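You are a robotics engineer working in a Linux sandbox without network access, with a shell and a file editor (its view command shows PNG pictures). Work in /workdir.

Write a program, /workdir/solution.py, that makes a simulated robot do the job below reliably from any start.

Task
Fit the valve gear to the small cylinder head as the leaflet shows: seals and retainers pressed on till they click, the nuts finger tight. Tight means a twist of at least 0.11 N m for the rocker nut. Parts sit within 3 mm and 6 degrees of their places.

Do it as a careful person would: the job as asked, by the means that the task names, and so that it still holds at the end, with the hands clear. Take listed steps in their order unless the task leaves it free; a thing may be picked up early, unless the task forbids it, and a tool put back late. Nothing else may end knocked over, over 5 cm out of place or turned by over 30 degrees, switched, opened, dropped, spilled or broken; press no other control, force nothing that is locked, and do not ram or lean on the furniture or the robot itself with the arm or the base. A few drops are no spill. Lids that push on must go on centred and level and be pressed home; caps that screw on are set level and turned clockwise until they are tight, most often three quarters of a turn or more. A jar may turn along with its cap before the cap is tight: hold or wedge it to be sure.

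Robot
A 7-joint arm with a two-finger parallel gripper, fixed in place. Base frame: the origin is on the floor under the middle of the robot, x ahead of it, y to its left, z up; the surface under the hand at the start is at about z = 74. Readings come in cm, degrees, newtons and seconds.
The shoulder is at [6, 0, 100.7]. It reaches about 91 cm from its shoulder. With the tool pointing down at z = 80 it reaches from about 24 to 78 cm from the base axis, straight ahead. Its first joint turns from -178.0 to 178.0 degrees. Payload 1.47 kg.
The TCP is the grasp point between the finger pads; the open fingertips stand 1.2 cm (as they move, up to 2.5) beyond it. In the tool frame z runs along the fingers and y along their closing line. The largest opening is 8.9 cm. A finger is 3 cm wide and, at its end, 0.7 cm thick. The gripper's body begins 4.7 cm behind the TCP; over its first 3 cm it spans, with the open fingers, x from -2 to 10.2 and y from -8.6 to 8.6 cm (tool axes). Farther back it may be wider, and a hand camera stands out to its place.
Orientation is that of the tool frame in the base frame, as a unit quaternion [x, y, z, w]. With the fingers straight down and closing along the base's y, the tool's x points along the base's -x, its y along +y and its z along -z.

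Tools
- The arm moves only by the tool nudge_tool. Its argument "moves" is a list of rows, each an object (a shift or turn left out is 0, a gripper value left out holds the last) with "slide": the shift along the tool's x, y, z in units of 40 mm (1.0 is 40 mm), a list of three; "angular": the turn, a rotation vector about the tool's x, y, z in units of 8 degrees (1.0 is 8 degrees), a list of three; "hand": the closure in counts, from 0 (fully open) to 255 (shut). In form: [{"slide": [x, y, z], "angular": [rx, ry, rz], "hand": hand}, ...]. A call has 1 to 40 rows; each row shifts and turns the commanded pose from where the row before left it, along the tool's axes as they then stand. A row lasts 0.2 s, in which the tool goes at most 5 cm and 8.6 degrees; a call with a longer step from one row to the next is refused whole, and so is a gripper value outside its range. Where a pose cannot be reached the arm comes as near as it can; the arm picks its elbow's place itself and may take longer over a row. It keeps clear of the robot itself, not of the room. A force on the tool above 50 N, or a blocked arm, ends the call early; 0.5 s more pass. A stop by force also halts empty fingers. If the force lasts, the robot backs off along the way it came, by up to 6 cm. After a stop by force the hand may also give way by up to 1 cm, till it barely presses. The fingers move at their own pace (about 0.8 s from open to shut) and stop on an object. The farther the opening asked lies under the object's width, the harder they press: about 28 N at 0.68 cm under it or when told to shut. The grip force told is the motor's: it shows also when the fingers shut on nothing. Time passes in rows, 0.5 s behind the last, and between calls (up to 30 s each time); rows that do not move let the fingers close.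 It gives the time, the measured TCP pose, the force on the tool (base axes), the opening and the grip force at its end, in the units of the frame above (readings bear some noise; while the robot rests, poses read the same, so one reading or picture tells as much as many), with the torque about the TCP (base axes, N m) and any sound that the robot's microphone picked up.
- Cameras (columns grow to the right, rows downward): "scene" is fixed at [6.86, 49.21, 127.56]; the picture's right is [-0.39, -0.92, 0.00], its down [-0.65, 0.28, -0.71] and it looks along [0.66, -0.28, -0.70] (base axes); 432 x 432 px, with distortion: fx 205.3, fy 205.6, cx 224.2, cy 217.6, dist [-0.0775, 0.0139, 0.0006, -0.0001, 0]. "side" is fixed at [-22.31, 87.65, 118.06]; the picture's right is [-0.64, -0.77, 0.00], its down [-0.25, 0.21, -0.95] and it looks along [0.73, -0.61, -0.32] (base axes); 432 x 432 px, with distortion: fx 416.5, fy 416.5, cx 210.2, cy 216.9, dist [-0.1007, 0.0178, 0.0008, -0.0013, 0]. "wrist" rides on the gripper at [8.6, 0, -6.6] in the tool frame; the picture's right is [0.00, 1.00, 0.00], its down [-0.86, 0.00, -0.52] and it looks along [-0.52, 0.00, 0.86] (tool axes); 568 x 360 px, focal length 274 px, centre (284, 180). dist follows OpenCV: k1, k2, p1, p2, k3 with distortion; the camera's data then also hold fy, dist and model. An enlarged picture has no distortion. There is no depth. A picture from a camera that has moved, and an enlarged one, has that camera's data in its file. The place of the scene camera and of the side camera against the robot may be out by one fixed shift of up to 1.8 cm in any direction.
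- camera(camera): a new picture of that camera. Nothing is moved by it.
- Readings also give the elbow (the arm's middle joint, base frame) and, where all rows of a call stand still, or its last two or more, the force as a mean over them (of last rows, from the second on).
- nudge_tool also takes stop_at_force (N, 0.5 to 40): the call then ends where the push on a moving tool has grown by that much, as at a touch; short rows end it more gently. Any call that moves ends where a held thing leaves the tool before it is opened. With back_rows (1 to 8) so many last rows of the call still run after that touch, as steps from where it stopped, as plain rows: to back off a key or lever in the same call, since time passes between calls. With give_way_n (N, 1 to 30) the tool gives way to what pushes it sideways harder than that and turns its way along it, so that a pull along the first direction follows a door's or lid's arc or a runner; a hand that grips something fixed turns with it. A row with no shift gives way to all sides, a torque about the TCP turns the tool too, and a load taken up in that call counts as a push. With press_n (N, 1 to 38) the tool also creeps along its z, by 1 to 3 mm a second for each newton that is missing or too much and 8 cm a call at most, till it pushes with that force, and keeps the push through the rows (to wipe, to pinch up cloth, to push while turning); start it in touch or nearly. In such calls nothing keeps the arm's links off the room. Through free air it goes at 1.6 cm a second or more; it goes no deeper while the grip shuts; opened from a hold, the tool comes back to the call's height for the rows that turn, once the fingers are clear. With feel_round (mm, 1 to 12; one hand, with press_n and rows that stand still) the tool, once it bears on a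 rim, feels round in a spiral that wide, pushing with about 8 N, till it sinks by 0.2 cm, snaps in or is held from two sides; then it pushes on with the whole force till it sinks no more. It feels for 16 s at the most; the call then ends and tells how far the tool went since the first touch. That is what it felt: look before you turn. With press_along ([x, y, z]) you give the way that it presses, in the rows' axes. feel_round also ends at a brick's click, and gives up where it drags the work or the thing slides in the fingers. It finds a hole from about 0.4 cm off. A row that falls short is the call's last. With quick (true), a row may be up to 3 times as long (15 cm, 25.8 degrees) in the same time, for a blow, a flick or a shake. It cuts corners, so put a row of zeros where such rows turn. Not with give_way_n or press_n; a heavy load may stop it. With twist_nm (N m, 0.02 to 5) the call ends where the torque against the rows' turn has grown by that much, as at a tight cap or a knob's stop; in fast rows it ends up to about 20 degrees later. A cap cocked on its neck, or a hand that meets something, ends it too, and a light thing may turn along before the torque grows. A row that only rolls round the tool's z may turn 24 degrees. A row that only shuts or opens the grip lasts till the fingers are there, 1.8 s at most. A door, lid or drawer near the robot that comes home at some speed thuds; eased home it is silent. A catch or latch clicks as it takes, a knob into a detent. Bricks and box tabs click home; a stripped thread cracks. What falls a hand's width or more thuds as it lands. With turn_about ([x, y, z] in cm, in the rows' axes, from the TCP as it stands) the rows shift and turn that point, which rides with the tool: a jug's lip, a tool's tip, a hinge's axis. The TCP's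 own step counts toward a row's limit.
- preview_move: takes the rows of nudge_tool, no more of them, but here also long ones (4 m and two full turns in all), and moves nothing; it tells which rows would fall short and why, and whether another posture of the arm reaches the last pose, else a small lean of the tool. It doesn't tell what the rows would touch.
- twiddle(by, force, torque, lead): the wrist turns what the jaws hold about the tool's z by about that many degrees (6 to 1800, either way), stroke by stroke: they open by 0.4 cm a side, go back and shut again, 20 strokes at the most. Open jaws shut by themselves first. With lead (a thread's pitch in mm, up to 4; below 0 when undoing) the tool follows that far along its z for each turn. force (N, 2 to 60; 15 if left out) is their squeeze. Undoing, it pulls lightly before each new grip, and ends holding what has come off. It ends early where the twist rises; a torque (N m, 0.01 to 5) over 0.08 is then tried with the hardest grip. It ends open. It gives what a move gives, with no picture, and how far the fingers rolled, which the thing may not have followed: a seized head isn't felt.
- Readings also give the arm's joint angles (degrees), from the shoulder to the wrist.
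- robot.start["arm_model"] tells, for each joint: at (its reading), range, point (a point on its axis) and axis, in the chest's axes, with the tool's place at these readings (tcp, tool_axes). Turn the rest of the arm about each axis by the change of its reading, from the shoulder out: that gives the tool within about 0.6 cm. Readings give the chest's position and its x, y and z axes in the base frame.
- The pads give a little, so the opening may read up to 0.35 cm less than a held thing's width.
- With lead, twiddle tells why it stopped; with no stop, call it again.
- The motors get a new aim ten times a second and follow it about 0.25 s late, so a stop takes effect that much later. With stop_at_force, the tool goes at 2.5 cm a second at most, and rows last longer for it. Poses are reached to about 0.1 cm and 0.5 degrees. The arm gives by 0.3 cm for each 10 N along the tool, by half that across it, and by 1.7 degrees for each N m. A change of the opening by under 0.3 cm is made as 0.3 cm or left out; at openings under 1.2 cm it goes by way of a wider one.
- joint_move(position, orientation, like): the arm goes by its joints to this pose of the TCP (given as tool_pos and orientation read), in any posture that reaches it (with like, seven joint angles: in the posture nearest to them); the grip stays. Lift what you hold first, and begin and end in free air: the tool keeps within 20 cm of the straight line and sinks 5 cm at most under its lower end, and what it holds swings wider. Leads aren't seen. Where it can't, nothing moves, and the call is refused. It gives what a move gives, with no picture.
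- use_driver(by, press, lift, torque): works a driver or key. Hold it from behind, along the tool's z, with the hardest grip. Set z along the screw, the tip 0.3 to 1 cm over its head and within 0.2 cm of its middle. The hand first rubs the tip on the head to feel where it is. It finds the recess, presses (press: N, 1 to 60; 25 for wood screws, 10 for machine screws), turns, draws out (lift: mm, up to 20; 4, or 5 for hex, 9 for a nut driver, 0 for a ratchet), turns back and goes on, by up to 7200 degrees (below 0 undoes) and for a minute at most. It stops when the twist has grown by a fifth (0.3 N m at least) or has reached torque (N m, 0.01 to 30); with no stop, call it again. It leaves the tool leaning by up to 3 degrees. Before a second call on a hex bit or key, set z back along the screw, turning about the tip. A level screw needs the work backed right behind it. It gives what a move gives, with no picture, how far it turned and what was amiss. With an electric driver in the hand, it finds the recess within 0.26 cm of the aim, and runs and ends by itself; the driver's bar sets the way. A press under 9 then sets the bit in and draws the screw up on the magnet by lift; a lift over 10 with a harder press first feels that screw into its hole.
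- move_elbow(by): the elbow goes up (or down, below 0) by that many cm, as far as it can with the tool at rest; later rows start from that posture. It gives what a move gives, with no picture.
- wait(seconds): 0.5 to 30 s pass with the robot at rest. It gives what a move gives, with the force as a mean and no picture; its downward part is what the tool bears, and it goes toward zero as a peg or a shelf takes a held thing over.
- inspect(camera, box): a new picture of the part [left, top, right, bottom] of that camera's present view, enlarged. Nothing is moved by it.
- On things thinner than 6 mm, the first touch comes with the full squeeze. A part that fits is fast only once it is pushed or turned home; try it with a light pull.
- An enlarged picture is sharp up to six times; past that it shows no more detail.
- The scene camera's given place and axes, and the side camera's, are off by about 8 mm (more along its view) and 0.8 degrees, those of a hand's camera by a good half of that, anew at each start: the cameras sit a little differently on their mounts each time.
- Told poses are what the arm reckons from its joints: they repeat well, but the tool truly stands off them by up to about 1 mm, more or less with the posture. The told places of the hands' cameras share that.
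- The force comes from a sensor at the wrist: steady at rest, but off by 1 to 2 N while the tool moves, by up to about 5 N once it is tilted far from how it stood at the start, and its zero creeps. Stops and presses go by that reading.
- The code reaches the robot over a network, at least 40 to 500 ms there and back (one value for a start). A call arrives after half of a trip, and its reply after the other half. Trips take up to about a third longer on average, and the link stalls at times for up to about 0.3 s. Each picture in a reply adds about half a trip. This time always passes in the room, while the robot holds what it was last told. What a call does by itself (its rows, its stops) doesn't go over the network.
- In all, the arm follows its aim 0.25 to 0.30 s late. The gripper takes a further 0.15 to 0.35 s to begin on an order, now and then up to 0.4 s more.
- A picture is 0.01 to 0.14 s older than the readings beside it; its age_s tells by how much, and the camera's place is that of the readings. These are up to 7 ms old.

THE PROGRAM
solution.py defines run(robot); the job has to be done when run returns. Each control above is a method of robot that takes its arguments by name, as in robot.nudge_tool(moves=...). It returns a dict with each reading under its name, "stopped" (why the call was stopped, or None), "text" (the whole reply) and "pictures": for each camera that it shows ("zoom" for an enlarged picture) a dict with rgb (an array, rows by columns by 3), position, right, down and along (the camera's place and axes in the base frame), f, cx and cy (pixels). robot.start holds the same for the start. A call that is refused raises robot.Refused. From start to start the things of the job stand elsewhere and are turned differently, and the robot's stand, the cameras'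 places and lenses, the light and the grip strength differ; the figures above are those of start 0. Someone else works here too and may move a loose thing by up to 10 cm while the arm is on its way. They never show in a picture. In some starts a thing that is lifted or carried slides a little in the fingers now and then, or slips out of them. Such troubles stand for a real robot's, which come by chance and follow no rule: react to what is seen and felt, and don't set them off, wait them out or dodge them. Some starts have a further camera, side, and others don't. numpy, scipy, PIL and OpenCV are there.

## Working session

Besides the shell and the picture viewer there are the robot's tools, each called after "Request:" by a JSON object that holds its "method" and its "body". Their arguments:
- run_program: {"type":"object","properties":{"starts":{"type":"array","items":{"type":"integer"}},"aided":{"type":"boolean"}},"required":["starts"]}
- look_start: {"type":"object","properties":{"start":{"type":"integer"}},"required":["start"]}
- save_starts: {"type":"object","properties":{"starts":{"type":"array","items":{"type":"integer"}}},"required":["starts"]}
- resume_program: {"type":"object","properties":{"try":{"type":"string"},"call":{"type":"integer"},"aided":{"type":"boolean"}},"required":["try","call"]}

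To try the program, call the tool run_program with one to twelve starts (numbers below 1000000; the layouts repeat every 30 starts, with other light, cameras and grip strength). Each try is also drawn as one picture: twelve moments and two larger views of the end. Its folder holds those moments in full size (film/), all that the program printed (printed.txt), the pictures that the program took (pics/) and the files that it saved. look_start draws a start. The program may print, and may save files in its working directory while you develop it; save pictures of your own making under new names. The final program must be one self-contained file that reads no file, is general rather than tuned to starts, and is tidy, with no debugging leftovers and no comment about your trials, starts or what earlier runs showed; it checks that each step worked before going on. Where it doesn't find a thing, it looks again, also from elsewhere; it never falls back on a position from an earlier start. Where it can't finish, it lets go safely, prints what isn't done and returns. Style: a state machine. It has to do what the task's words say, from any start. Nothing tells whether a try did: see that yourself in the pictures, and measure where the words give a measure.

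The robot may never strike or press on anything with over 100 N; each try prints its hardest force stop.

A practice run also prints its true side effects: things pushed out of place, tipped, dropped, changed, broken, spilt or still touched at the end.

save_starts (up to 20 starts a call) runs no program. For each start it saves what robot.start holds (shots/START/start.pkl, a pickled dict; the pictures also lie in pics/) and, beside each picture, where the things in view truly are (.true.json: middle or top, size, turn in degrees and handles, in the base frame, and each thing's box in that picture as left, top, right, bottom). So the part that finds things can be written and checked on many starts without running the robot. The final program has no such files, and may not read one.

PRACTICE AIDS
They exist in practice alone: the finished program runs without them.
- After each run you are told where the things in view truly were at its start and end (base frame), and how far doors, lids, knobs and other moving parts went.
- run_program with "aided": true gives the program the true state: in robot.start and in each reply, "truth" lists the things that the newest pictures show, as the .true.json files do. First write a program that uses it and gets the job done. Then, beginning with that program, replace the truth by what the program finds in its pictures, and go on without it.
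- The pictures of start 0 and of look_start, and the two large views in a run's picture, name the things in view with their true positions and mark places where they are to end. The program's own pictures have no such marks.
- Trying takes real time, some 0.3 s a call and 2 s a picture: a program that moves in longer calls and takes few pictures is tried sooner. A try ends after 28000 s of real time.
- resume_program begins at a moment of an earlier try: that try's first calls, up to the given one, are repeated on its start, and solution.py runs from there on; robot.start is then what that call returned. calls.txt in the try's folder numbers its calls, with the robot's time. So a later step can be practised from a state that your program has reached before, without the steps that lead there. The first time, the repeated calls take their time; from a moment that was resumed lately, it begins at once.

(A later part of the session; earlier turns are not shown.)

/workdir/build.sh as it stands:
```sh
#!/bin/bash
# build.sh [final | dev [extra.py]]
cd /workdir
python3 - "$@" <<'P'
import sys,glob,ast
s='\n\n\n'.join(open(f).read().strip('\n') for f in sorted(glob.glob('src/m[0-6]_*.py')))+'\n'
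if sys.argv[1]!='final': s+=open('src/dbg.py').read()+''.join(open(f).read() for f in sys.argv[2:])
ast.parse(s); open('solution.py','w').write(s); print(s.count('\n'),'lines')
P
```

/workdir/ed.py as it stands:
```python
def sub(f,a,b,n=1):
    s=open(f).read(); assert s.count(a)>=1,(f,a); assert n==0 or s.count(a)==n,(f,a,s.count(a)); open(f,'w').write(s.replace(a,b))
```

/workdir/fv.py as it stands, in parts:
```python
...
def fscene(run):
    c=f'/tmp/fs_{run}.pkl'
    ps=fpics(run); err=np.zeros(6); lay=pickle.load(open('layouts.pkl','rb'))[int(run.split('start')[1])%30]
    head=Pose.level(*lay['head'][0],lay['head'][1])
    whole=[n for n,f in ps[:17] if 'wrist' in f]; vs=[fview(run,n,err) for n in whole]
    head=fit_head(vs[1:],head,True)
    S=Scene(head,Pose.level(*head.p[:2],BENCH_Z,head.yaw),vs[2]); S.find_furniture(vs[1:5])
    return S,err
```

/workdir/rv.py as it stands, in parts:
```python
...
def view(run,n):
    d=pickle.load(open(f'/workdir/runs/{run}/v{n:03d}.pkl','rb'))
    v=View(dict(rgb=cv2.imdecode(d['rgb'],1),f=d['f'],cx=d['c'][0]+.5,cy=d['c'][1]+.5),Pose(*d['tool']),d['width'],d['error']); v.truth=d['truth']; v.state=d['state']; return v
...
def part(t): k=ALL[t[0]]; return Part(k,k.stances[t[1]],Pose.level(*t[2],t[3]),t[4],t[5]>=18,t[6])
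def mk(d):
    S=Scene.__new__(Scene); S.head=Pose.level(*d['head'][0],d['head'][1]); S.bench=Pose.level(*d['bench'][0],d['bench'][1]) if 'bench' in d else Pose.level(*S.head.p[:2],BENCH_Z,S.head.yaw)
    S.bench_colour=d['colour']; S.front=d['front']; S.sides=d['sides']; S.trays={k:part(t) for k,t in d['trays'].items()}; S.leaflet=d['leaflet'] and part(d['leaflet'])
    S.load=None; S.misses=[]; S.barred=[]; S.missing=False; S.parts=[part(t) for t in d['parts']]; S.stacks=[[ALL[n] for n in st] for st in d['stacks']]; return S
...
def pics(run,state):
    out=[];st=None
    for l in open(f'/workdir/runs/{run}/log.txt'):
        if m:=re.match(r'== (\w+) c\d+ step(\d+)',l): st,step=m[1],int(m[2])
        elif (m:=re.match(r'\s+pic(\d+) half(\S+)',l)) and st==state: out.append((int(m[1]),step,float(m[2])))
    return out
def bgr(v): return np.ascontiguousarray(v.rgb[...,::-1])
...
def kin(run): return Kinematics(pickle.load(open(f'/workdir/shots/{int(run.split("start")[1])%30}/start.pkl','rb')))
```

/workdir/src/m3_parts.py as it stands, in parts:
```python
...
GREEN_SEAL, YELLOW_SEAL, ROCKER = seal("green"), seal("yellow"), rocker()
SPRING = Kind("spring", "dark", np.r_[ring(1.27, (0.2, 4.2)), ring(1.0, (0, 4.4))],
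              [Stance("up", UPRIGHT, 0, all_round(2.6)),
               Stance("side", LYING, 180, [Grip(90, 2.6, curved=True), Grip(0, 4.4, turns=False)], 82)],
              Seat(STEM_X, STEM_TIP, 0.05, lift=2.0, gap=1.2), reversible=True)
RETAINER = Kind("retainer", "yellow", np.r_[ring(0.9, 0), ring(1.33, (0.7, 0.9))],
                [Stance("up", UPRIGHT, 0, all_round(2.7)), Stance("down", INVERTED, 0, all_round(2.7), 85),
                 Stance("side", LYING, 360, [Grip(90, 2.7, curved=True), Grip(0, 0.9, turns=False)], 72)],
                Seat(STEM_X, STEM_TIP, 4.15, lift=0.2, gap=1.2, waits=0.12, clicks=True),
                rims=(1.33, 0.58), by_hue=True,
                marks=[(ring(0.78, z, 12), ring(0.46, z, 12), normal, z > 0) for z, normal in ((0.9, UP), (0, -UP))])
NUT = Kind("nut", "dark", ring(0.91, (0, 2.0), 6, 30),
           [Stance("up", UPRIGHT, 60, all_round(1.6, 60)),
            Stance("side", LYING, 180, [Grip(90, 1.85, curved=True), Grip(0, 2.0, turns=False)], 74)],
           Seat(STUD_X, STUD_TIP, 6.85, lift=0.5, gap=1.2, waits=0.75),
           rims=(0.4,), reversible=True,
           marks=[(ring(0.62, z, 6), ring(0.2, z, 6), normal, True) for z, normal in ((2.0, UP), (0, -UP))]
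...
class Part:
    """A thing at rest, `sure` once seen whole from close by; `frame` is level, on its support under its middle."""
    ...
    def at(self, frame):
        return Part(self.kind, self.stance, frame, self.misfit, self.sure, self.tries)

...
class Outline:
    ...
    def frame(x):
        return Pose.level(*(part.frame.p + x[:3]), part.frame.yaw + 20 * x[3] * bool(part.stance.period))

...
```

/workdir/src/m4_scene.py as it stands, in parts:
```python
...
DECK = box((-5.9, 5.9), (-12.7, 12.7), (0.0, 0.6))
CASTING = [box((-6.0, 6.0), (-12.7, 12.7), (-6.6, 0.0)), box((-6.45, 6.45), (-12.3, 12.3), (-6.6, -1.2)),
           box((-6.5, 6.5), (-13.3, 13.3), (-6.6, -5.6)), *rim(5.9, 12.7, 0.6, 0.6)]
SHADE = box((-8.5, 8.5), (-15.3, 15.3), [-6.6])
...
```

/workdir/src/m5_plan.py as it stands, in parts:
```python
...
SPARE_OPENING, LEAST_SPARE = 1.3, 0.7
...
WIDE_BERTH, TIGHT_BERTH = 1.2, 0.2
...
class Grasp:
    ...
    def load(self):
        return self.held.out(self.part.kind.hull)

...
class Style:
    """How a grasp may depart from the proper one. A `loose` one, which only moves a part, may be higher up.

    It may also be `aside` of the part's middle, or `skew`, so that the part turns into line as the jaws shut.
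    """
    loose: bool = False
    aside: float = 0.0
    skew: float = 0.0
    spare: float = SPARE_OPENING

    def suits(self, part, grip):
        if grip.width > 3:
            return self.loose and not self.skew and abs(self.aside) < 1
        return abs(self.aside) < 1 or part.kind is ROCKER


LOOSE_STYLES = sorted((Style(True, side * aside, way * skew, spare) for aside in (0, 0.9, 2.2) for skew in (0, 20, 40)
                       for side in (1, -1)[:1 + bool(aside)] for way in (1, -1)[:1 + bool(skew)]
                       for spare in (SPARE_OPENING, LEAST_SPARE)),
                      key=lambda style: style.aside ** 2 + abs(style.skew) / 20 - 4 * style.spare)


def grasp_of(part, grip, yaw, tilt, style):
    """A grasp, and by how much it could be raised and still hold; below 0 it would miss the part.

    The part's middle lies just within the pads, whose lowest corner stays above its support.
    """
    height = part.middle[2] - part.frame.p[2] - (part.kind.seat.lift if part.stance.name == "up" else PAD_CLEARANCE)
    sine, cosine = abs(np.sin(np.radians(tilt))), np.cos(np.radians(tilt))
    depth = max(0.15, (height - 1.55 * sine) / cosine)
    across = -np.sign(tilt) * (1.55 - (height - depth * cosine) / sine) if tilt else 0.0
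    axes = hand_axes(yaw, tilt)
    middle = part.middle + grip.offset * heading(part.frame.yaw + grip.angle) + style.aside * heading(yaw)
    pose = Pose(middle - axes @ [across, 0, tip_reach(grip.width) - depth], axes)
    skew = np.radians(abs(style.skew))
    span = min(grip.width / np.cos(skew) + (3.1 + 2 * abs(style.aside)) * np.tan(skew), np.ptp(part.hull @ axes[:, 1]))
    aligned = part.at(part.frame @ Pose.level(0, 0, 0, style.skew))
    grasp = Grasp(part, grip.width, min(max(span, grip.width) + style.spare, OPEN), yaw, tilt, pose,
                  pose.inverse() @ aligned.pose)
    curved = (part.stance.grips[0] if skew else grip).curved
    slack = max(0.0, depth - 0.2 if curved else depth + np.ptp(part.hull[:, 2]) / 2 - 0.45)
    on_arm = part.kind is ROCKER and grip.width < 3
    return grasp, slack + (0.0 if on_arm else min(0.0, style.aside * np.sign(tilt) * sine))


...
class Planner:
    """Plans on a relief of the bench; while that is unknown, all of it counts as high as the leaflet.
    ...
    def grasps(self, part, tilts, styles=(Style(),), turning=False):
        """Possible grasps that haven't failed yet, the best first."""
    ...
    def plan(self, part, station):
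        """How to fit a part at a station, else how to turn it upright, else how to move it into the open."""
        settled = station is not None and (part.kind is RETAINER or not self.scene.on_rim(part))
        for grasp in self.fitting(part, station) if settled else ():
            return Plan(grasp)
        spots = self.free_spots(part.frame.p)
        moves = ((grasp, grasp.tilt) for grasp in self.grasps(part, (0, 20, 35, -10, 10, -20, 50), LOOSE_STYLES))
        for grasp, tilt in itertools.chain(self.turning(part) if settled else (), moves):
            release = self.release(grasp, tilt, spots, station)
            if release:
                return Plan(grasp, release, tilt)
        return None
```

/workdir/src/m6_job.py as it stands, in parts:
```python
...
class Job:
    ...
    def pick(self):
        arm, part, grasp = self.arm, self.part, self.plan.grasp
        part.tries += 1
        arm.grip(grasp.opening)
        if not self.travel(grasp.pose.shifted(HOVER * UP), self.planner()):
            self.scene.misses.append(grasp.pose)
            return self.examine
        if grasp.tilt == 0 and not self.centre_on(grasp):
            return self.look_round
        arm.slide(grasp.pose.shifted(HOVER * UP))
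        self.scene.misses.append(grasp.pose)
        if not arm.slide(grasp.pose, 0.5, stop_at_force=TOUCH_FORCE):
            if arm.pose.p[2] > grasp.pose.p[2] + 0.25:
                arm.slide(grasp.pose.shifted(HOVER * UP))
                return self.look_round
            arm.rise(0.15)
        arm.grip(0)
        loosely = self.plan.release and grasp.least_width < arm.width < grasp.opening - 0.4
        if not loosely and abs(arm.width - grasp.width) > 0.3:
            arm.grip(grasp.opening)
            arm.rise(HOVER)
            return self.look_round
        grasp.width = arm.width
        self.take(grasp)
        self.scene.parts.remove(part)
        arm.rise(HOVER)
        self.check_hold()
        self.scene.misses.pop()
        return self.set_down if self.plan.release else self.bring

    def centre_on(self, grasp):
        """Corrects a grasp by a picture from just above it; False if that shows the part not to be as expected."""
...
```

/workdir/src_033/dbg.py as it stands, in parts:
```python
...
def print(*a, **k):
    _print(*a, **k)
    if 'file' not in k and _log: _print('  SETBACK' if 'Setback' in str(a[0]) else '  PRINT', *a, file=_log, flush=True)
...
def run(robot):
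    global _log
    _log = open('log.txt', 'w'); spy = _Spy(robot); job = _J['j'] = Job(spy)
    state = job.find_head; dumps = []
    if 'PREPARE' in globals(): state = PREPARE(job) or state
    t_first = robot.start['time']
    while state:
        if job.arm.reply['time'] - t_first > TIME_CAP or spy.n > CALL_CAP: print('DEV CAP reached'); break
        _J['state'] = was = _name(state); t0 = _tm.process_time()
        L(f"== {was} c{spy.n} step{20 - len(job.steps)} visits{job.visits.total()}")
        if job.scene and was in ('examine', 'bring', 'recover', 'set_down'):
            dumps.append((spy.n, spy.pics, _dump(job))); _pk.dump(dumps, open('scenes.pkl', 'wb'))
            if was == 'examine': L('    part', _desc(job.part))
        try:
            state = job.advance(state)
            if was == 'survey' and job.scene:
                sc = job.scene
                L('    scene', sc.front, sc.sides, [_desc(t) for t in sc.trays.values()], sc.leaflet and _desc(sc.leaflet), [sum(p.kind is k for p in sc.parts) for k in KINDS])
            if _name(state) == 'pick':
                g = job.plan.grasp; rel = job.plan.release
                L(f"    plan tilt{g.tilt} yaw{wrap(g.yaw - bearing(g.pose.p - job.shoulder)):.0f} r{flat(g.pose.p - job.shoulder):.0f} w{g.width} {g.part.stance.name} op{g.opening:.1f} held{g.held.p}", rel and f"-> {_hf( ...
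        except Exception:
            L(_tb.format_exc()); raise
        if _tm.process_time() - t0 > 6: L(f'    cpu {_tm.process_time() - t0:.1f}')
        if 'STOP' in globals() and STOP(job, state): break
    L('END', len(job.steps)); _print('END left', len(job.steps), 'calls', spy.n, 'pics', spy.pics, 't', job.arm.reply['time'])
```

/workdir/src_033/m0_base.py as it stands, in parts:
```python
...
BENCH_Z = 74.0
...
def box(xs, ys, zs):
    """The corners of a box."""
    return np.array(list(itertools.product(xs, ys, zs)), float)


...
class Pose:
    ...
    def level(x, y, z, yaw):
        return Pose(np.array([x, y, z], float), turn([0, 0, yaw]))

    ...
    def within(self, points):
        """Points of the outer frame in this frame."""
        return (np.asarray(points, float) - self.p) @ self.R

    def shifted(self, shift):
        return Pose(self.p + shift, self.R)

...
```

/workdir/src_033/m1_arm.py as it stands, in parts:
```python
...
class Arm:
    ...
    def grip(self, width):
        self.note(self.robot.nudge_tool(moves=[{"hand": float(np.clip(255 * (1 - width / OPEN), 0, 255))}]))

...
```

```bash
cd /workdir && export OMP_NUM_THREADS=1 OPENBLAS_NUM_THREADS=1 && cat > /tmp/e4.py <<'E'
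from ed import sub
sub('src/m4_scene.py','''box((-6.45, 6.45), (-12.3, 12.3), (-6.6, -1.2)),
           box((-6.5, 6.5), (-13.3, 13.3), (-6.6, -5.6))''','''box((-6.3, 6.3), (-12.3, 12.3), (-6.6, -1.2)),
           box((-6.45, 6.45), (-13.25, 13.25), (-6.6, -5.6))''')
sub('src/m6_job.py','''        if grasp.tilt == 0 and not self.centre_on(grasp):
''','''        if grasp.tilt == 0 and not self.centre_on(grasp) and part.tries < 3:
''')
E
PYTHONPATH=. python3 /tmp/e4.py; cat > t_g7.py <<'E'
from rv import *
LAY=pickle.load(open('layouts.pkl','rb'))
lay=int(sys.argv[1]); K=kin(f'x_start{lay}')
for kind,st,yaws in ((RETAINER,0,[0]),(RETAINER,1,[0]),(GREEN_SEAL,0,[0]),(GREEN_SEAL,2,[0,45,90]),(NUT,1,[0,45,90]),(SPRING,1,[0,45,90]),(ROCKER,0,[90])):
  out=[]
  for yaw in yaws:
    for side in (-1,1):
      for gap in (0.1,0.6,1.2):
        S=mk(LAY[lay]); n=[GREEN_SEAL,SPRING,RETAINER,ROCKER,NUT].index(kind)
        S.stacks=[[GREEN_SEAL,SPRING,RETAINER,ROCKER,NUT][:n+(i<1)] for i in range(4)]
        p=Part(kind,kind.stances[st],Pose.level(*S.head.out([0,1.5,0])[:2],BENCH_Z,S.head.yaw+yaw),.03,True)
        p=p.at(p.frame.shifted(S.head.R[:,0]*side*(6.5+gap+(-side*S.head.within(p.hull)[:,0]).max()))); S.parts=[p]
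        pl=Planner(K,S,p,TIGHT_BERTH); g=next(pl.grasps(p,(0, 20, 35, -10, 10, -20, 50),LOOSE_STYLES),None)
        out.append(f"{'F' if side<0 else 'B'}{yaw}/{gap}:"+(f't{g.tilt}' if g else 'NONE'))
        if g: break
  print(lay,kind.name,kind.stances[st].name,' '.join(out),flush=True)
E
python3 t_g7.py 14 > /tmp/o1 & python3 t_g7.py 17 > /tmp/o2; wait; cat /tmp/o1 /tmp/o2; python3 - <<'E'
from rv import *
run='034_start271'; ps=[p for p in pics(run,'pick') if p[1]==16][:3]
cv2.imwrite('v/g8.png',np.hstack([np.clip(bgr(view(run,p[0]))*1.8,0,255).astype(np.uint8) for p in ps]))
E
```

```text
14 retainer up F0/0.1:t0 B0/0.1:t0
14 retainer down F0/0.1:t0 B0/0.1:t0
14 green seal up F0/0.1:t10 B0/0.1:t-10
14 green seal side F0/0.1:NONE F0/0.6:NONE F0/1.2:t20 B0/0.1:NONE B0/0.6:t0 F45/0.1:NONE F45/0.6:t10 B45/0.1:t0 F90/0.1:t20 B90/0.1:t0
14 nut side F0/0.1:NONE F0/0.6:NONE F0/1.2:t35 B0/0.1:t-10 F45/0.1:NONE F45/0.6:t50 B45/0.1:t-10 F90/0.1:NONE F90/0.6:NONE F90/1.2:t35 B90/0.1:t-10
14 spring side F0/0.1:t20 B0/0.1:t0 F45/0.1:t50 B45/0.1:t0 F90/0.1:t50 B90/0.1:t0
14 rocker arm up F90/0.1:NONE F90/0.6:t20 B90/0.1:t0
17 retainer up F0/0.1:NONE F0/0.6:t0 B0/0.1:t0
17 retainer down F0/0.1:NONE F0/0.6:t0 B0/0.1:t0
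17 green seal up F0/0.1:t10 B0/0.1:t-10
17 green seal side F0/0.1:NONE F0/0.6:NONE F0/1.2:t20 B0/0.1:NONE B0/0.6:t0 F45/0.1:NONE F45/0.6:t10 B45/0.1:t0 F90/0.1:t20 B90/0.1:t0
17 nut side F0/0.1:NONE F0/0.6:t-10 B0/0.1:t-10 F45/0.1:NONE F45/0.6:t-10 B45/0.1:t-10 F90/0.1:NONE F90/0.6:NONE F90/1.2:t35 B90/0.1:t-10
17 spring side F0/0.1:t20 B0/0.1:t0 F45/0.1:t0 B45/0.1:t0 F90/0.1:t20 B90/0.1:t0
17 rocker arm up F90/0.1:NONE F90/0.6:t20 B90/0.1:t0
```

View /workdir/v/g8.png

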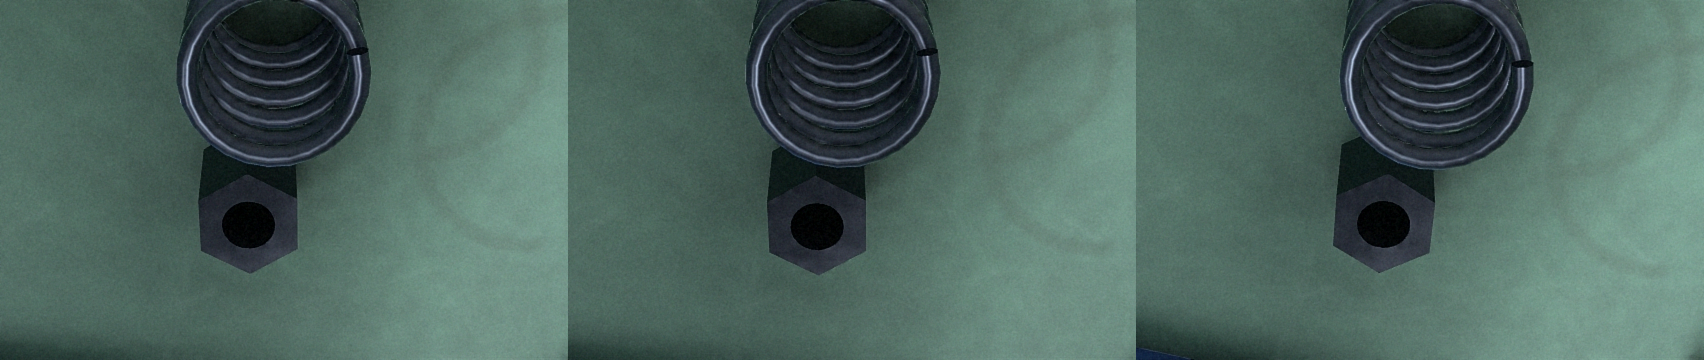

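```bash
cd /workdir && export OMP_NUM_THREADS=1 OPENBLAS_NUM_THREADS=1 && cat > /tmp/e5.py <<'E'
from ed import sub
sub('src/m5_plan.py','''    It may also be `aside` of the part's middle, or `skew`, so that the part turns into line as the jaws shut.
    """''','''    It may also be `aside` of the part's middle, or `skew`, so that the part turns into line as the jaws shut.
    As a last resort it takes the part `by_end`, with its middle outside the pads.
    """''')
sub('src/m5_plan.py','''    spare: float = SPARE_OPENING

''','''    spare: float = SPARE_OPENING
    by_end: bool = False

''')
sub('src/m5_plan.py','''- 4 * style.spare)
''','''- 4 * style.spare)
END_STYLES = [Style(True, aside, skew, LEAST_SPARE, by_end=True)
              for skew in (0, 20, -20, 40, -40) for aside in (0.5, -0.5, 0.75, -0.75)]
''')
sub('src/m5_plan.py','''    on_arm = part.kind is ROCKER and grip.width < 3
    return grasp, slack + (0.0 if on_arm else min(0.0, style.aside * np.sign(tilt) * sine))
''','''    off_middle = style.by_end or part.kind is ROCKER and grip.width < 3
    return grasp, slack + (0.0 if off_middle else min(0.0, style.aside * np.sign(tilt) * sine))
''')
sub('src/m5_plan.py','''        moves = ((grasp, grasp.tilt) for grasp in self.grasps(part, (0, 20, 35, -10, 10, -20, 50), LOOSE_STYLES))
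''','''        styles = LOOSE_STYLES + (END_STYLES if self.berth < WIDE_BERTH else [])
        moves = ((grasp, grasp.tilt) for grasp in self.grasps(part, (0, 20, 35, -10, 10, -20, 50), styles))
''')
E
PYTHONPATH=. python3 /tmp/e5.py; sed -i 's/,LOOSE_STYLES),None)/,LOOSE_STYLES+END_STYLES),None)/; s/f.t{g.tilt}. if g/f"t{g.tilt}y{wrap(g.yaw-S.head.yaw):.0f}d{tip_reach(g.width)-g.held.out(UP*kind.height\/2)[2]:.2f}" if g/' t_g7.py; python3 t_g7.py 14 > /tmp/o1 & python3 t_g7.py 17 > /tmp/o2; wait; cat /tmp/o1 /tmp/o2; (python3 sim.py 0 0 $(seq 0 2 29) > /tmp/s1 & python3 sim.py 0 0 $(seq 1 2 29) > /tmp/s2; wait); cat /tmp/s1 /tmp/s2 | cut -c1-220
```

```text
14 retainer up F0/0.1:t0y-10d0.25 B0/0.1:t0y0d0.25
14 retainer down F0/0.1:t0y-10d0.32 B0/0.1:t0y0d0.32
14 green seal up F0/0.1:t10y0d-0.13 B0/0.1:t-10y0d-0.19
14 green seal side F0/0.1:NONE F0/0.6:t20y0d-0.02 B0/0.1:NONE B0/0.6:t0y0d0.64 F45/0.1:t20y-5d-0.11 B45/0.1:t0y-5d0.64 F90/0.1:t20y0d-0.16 B90/0.1:t0y0d-0.22
14 nut side F0/0.1:t50y0d-0.42 B0/0.1:t-10y0d0.24 F45/0.1:t50y-5d-0.23 B45/0.1:t-10y-5d0.24 F90/0.1:t50y0d-0.42 B90/0.1:t-10y0d0.24
14 spring side F0/0.1:t20y0d0.65 B0/0.1:t0y0d1.14 F45/0.1:t50y25d0.15 B45/0.1:t0y25d0.71 F90/0.1:t50y0d0.15 B90/0.1:t0y0d1.14
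14 rocker arm up F90/0.1:t50y0d-0.42 B90/0.1:t0y0d0.50
17 retainer up F0/0.1:t50y0d-0.42 B0/0.1:t0y0d0.25
17 retainer down F0/0.1:t50y0d-0.42 B0/0.1:t0y0d0.32
17 green seal up F0/0.1:t10y0d-0.21 B0/0.1:t-10y0d-0.21
17 green seal side F0/0.1:NONE F0/0.6:t20y0d-0.02 B0/0.1:NONE B0/0.6:t0y0d0.64 F45/0.1:NONE F45/0.6:t10y-5d0.22 B45/0.1:t0y-5d0.64 F90/0.1:t20y0d-0.16 B90/0.1:t0y0d-0.24
17 nut side F0/0.1:t50y0d-0.42 B0/0.1:t-10y0d0.24 F45/0.1:t35y-5d-0.28 B45/0.1:t-10y-5d0.24 F90/0.1:NONE F90/0.6:t50y0d-0.23 B90/0.1:t-10y0d0.24
17 spring side F0/0.1:t20y0d0.65 B0/0.1:t0y0d1.14 F45/0.1:t0y25d0.24 B45/0.1:t0y25d0.69 F90/0.1:t20y0d0.34 B90/0.1:t0y0d1.14
17 rocker arm up F90/0.1:NONE F90/0.6:t20y0d-0.16 B90/0.1:t0y0d0.50
0 OK  picks29 t1439 cpu6 
2 OK  picks30 t1480 cpu5 
4 OK  picks33 t1569 cpu8 rocker/side:t45y-5>-30 rocker/up:t0y3
6 OK  picks29 t1441 cpu5 
8 OK  picks32 t1551 cpu8 NOPLAN(yellow/side[16. 34.] y-136 r74) NOPLAN(spring/up[15. 36.] y0 r74)
10 OK  picks31 t1529 cpu5 
12 OK  picks29 t1449 cpu5 
14 OK  picks29 t1427 cpu5 
16 OK  picks29 t1435 cpu5 
18 OK  picks30 t1470 cpu6 
20 OK  picks33 t1584 cpu16 NOPLAN(rocker/up[ 14. -18.] y76 r84)
22 OK  picks32 t1532 cpu8 
24 OK  picks32 t1572 cpu6 
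26 OK  picks30 t1457 cpu5 
28 OK  picks29 t1440 cpu6 
1 OK  picks31 t1551 cpu7 
3 OK  picks29 t1453 cpu7 NOPLAN(nut/side[ 6. -31.] y63 r78)
5 OK  picks30 t1478 cpu6 
7 OK  picks30 t1461 cpu6 
9 OK  picks29 t1463 cpu5 
11 OK  picks27 t1351 cpu5 
13 OK  picks31 t1486 cpu6 
15 OK  picks32 t1541 cpu6 
17 OK  picks31 t1501 cpu5 
19 OK  picks29 t1422 cpu5 
21 OK  picks28 t1407 cpu5 
23 OK  picks27 t1366 cpu5 
25 OK  picks32 t1516 cpu7 
27 OK  picks31 t1563 cpu8 
29 OK  picks28 t1437 cpu5 
```

```bash
cd /workdir; cp -r src src_035; ./build.sh final; cp solution.py final_035.py; wc -l solution.py; awk 'length>120' solution.py | wc -l; grep -n -i "debug\|dbg\|truth\|trial\|start [0-9]\|open(" solution.py | head -20; python3 -c "import ast;ast.parse(open('solution.py').read());print('ok')"; python3 -m pyflakes solution.py 2>/dev/null | head; diff final_033.py final_035.py | head -300
```

```text
1814 lines
1814 solution.py
0
ok
585a586,587
> STEPS = ([(GREEN_SEAL if port == "EX" else YELLOW_SEAL, station) for station, port in enumerate(PORTS)]
>          + list(itertools.product((SPRING, RETAINER, ROCKER, NUT), range(len(STATIONS)))))
636a639,640
>     smooth = np.log(cv2.GaussianBlur(rgb.astype(np.float32), (0, 0), 2.0) / bench_colour + 0.06)
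>     masks["shadow"] = (smooth.mean(axis=2) < -1.2) & (smooth[..., 2] - smooth[..., 1] < 0.07)
763,764c767,769
< CASTING = [box((-5.9, 5.9), (-12.7, 12.7), (-6.6, 0.0)), box((-6.2, 6.2), (-13.0, 13.0), (-6.6, -5.6)),
<            *rim(5.9, 12.7, 0.6, 0.6)]
---
> CASTING = [box((-6.0, 6.0), (-12.7, 12.7), (-6.6, 0.0)), box((-6.3, 6.3), (-12.3, 12.3), (-6.6, -1.2)),
>            box((-6.45, 6.45), (-13.25, 13.25), (-6.6, -5.6)), *rim(5.9, 12.7, 0.6, 0.6)]
> SHADE = box((-8.5, 8.5), (-15.3, 15.3), [-6.6])
806a812,815
>     def loose_kinds(self):
>         """The kinds of which some are still to be fitted."""
>         return {kind for kind, station in STEPS if kind not in self.stacks[station]}
> 
901a911
>         masks["dark"] &= ~masks["shadow"] | ~paint(view, [self.head.out(SHADE)]) | paint(view, [self.head.out(DECK)])
908c918
<             kinds = [kind for kind in KINDS if kind.colour == colour]
---
>             kinds = [kind for kind in KINDS if kind.colour == colour and kind in self.loose_kinds()]
910c920
<             for patch in patches(mask, 0.9 * scale ** 2):
---
>             for patch in patches(mask, 0.9 * scale ** 2) if kinds else ():
1050a1061
>     As a last resort it takes the part `by_end`, with its middle outside the pads.
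1055a1067
>     by_end: bool = False
1066a1079,1080
> END_STYLES = [Style(True, aside, skew, LEAST_SPARE, by_end=True)
>               for skew in (0, 20, -20, 40, -40) for aside in (0.5, -0.5, 0.75, -0.75)]
1070c1084
<     """A grasp, and by how much it could be raised and still hold.
---
>     """A grasp, and by how much it could be raised and still hold; below 0 it would miss the part.
1086c1100,1103
<     return grasp, max(0.0, depth - 0.25 if grip.curved else depth + np.ptp(part.hull[:, 2]) / 2 - 0.45)
---
>     curved = (part.stance.grips[0] if skew else grip).curved
>     slack = max(0.0, depth - 0.2 if curved else depth + np.ptp(part.hull[:, 2]) / 2 - 0.45)
>     off_middle = style.by_end or part.kind is ROCKER and grip.width < 3
>     return grasp, slack + (0.0 if off_middle else min(0.0, style.aside * np.sign(tilt) * sine))
1220c1237
<                 if higher <= slack * (style.loose and relief is self.fine):
---
>                 if 0 <= slack and higher <= slack * (style.loose and relief is self.fine):
1293c1310,1311
<         moves = ((grasp, grasp.tilt) for grasp in self.grasps(part, (0, 20, 35, -20, 10, 50), LOOSE_STYLES))
---
>         styles = LOOSE_STYLES + (END_STYLES if self.berth < WIDE_BERTH else [])
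>         moves = ((grasp, grasp.tilt) for grasp in self.grasps(part, (0, 20, 35, -10, 10, -20, 50), styles))
1305,1306d1322
< STEPS = ([(GREEN_SEAL if port == "EX" else YELLOW_SEAL, station) for station, port in enumerate(PORTS)]
<          + list(itertools.product((SPRING, RETAINER, ROCKER, NUT), range(len(STATIONS)))))
1536c1552
<         if grasp.tilt == 0 and not self.centre_on(grasp):
---
>         if grasp.tilt == 0 and not self.centre_on(grasp) and part.tries < 3:
1726a1743,1745
>         for part in self.scene.parts:
>             if part.kind not in self.scene.loose_kinds():
>                 part.sure, part.misfit = False, np.inf
```

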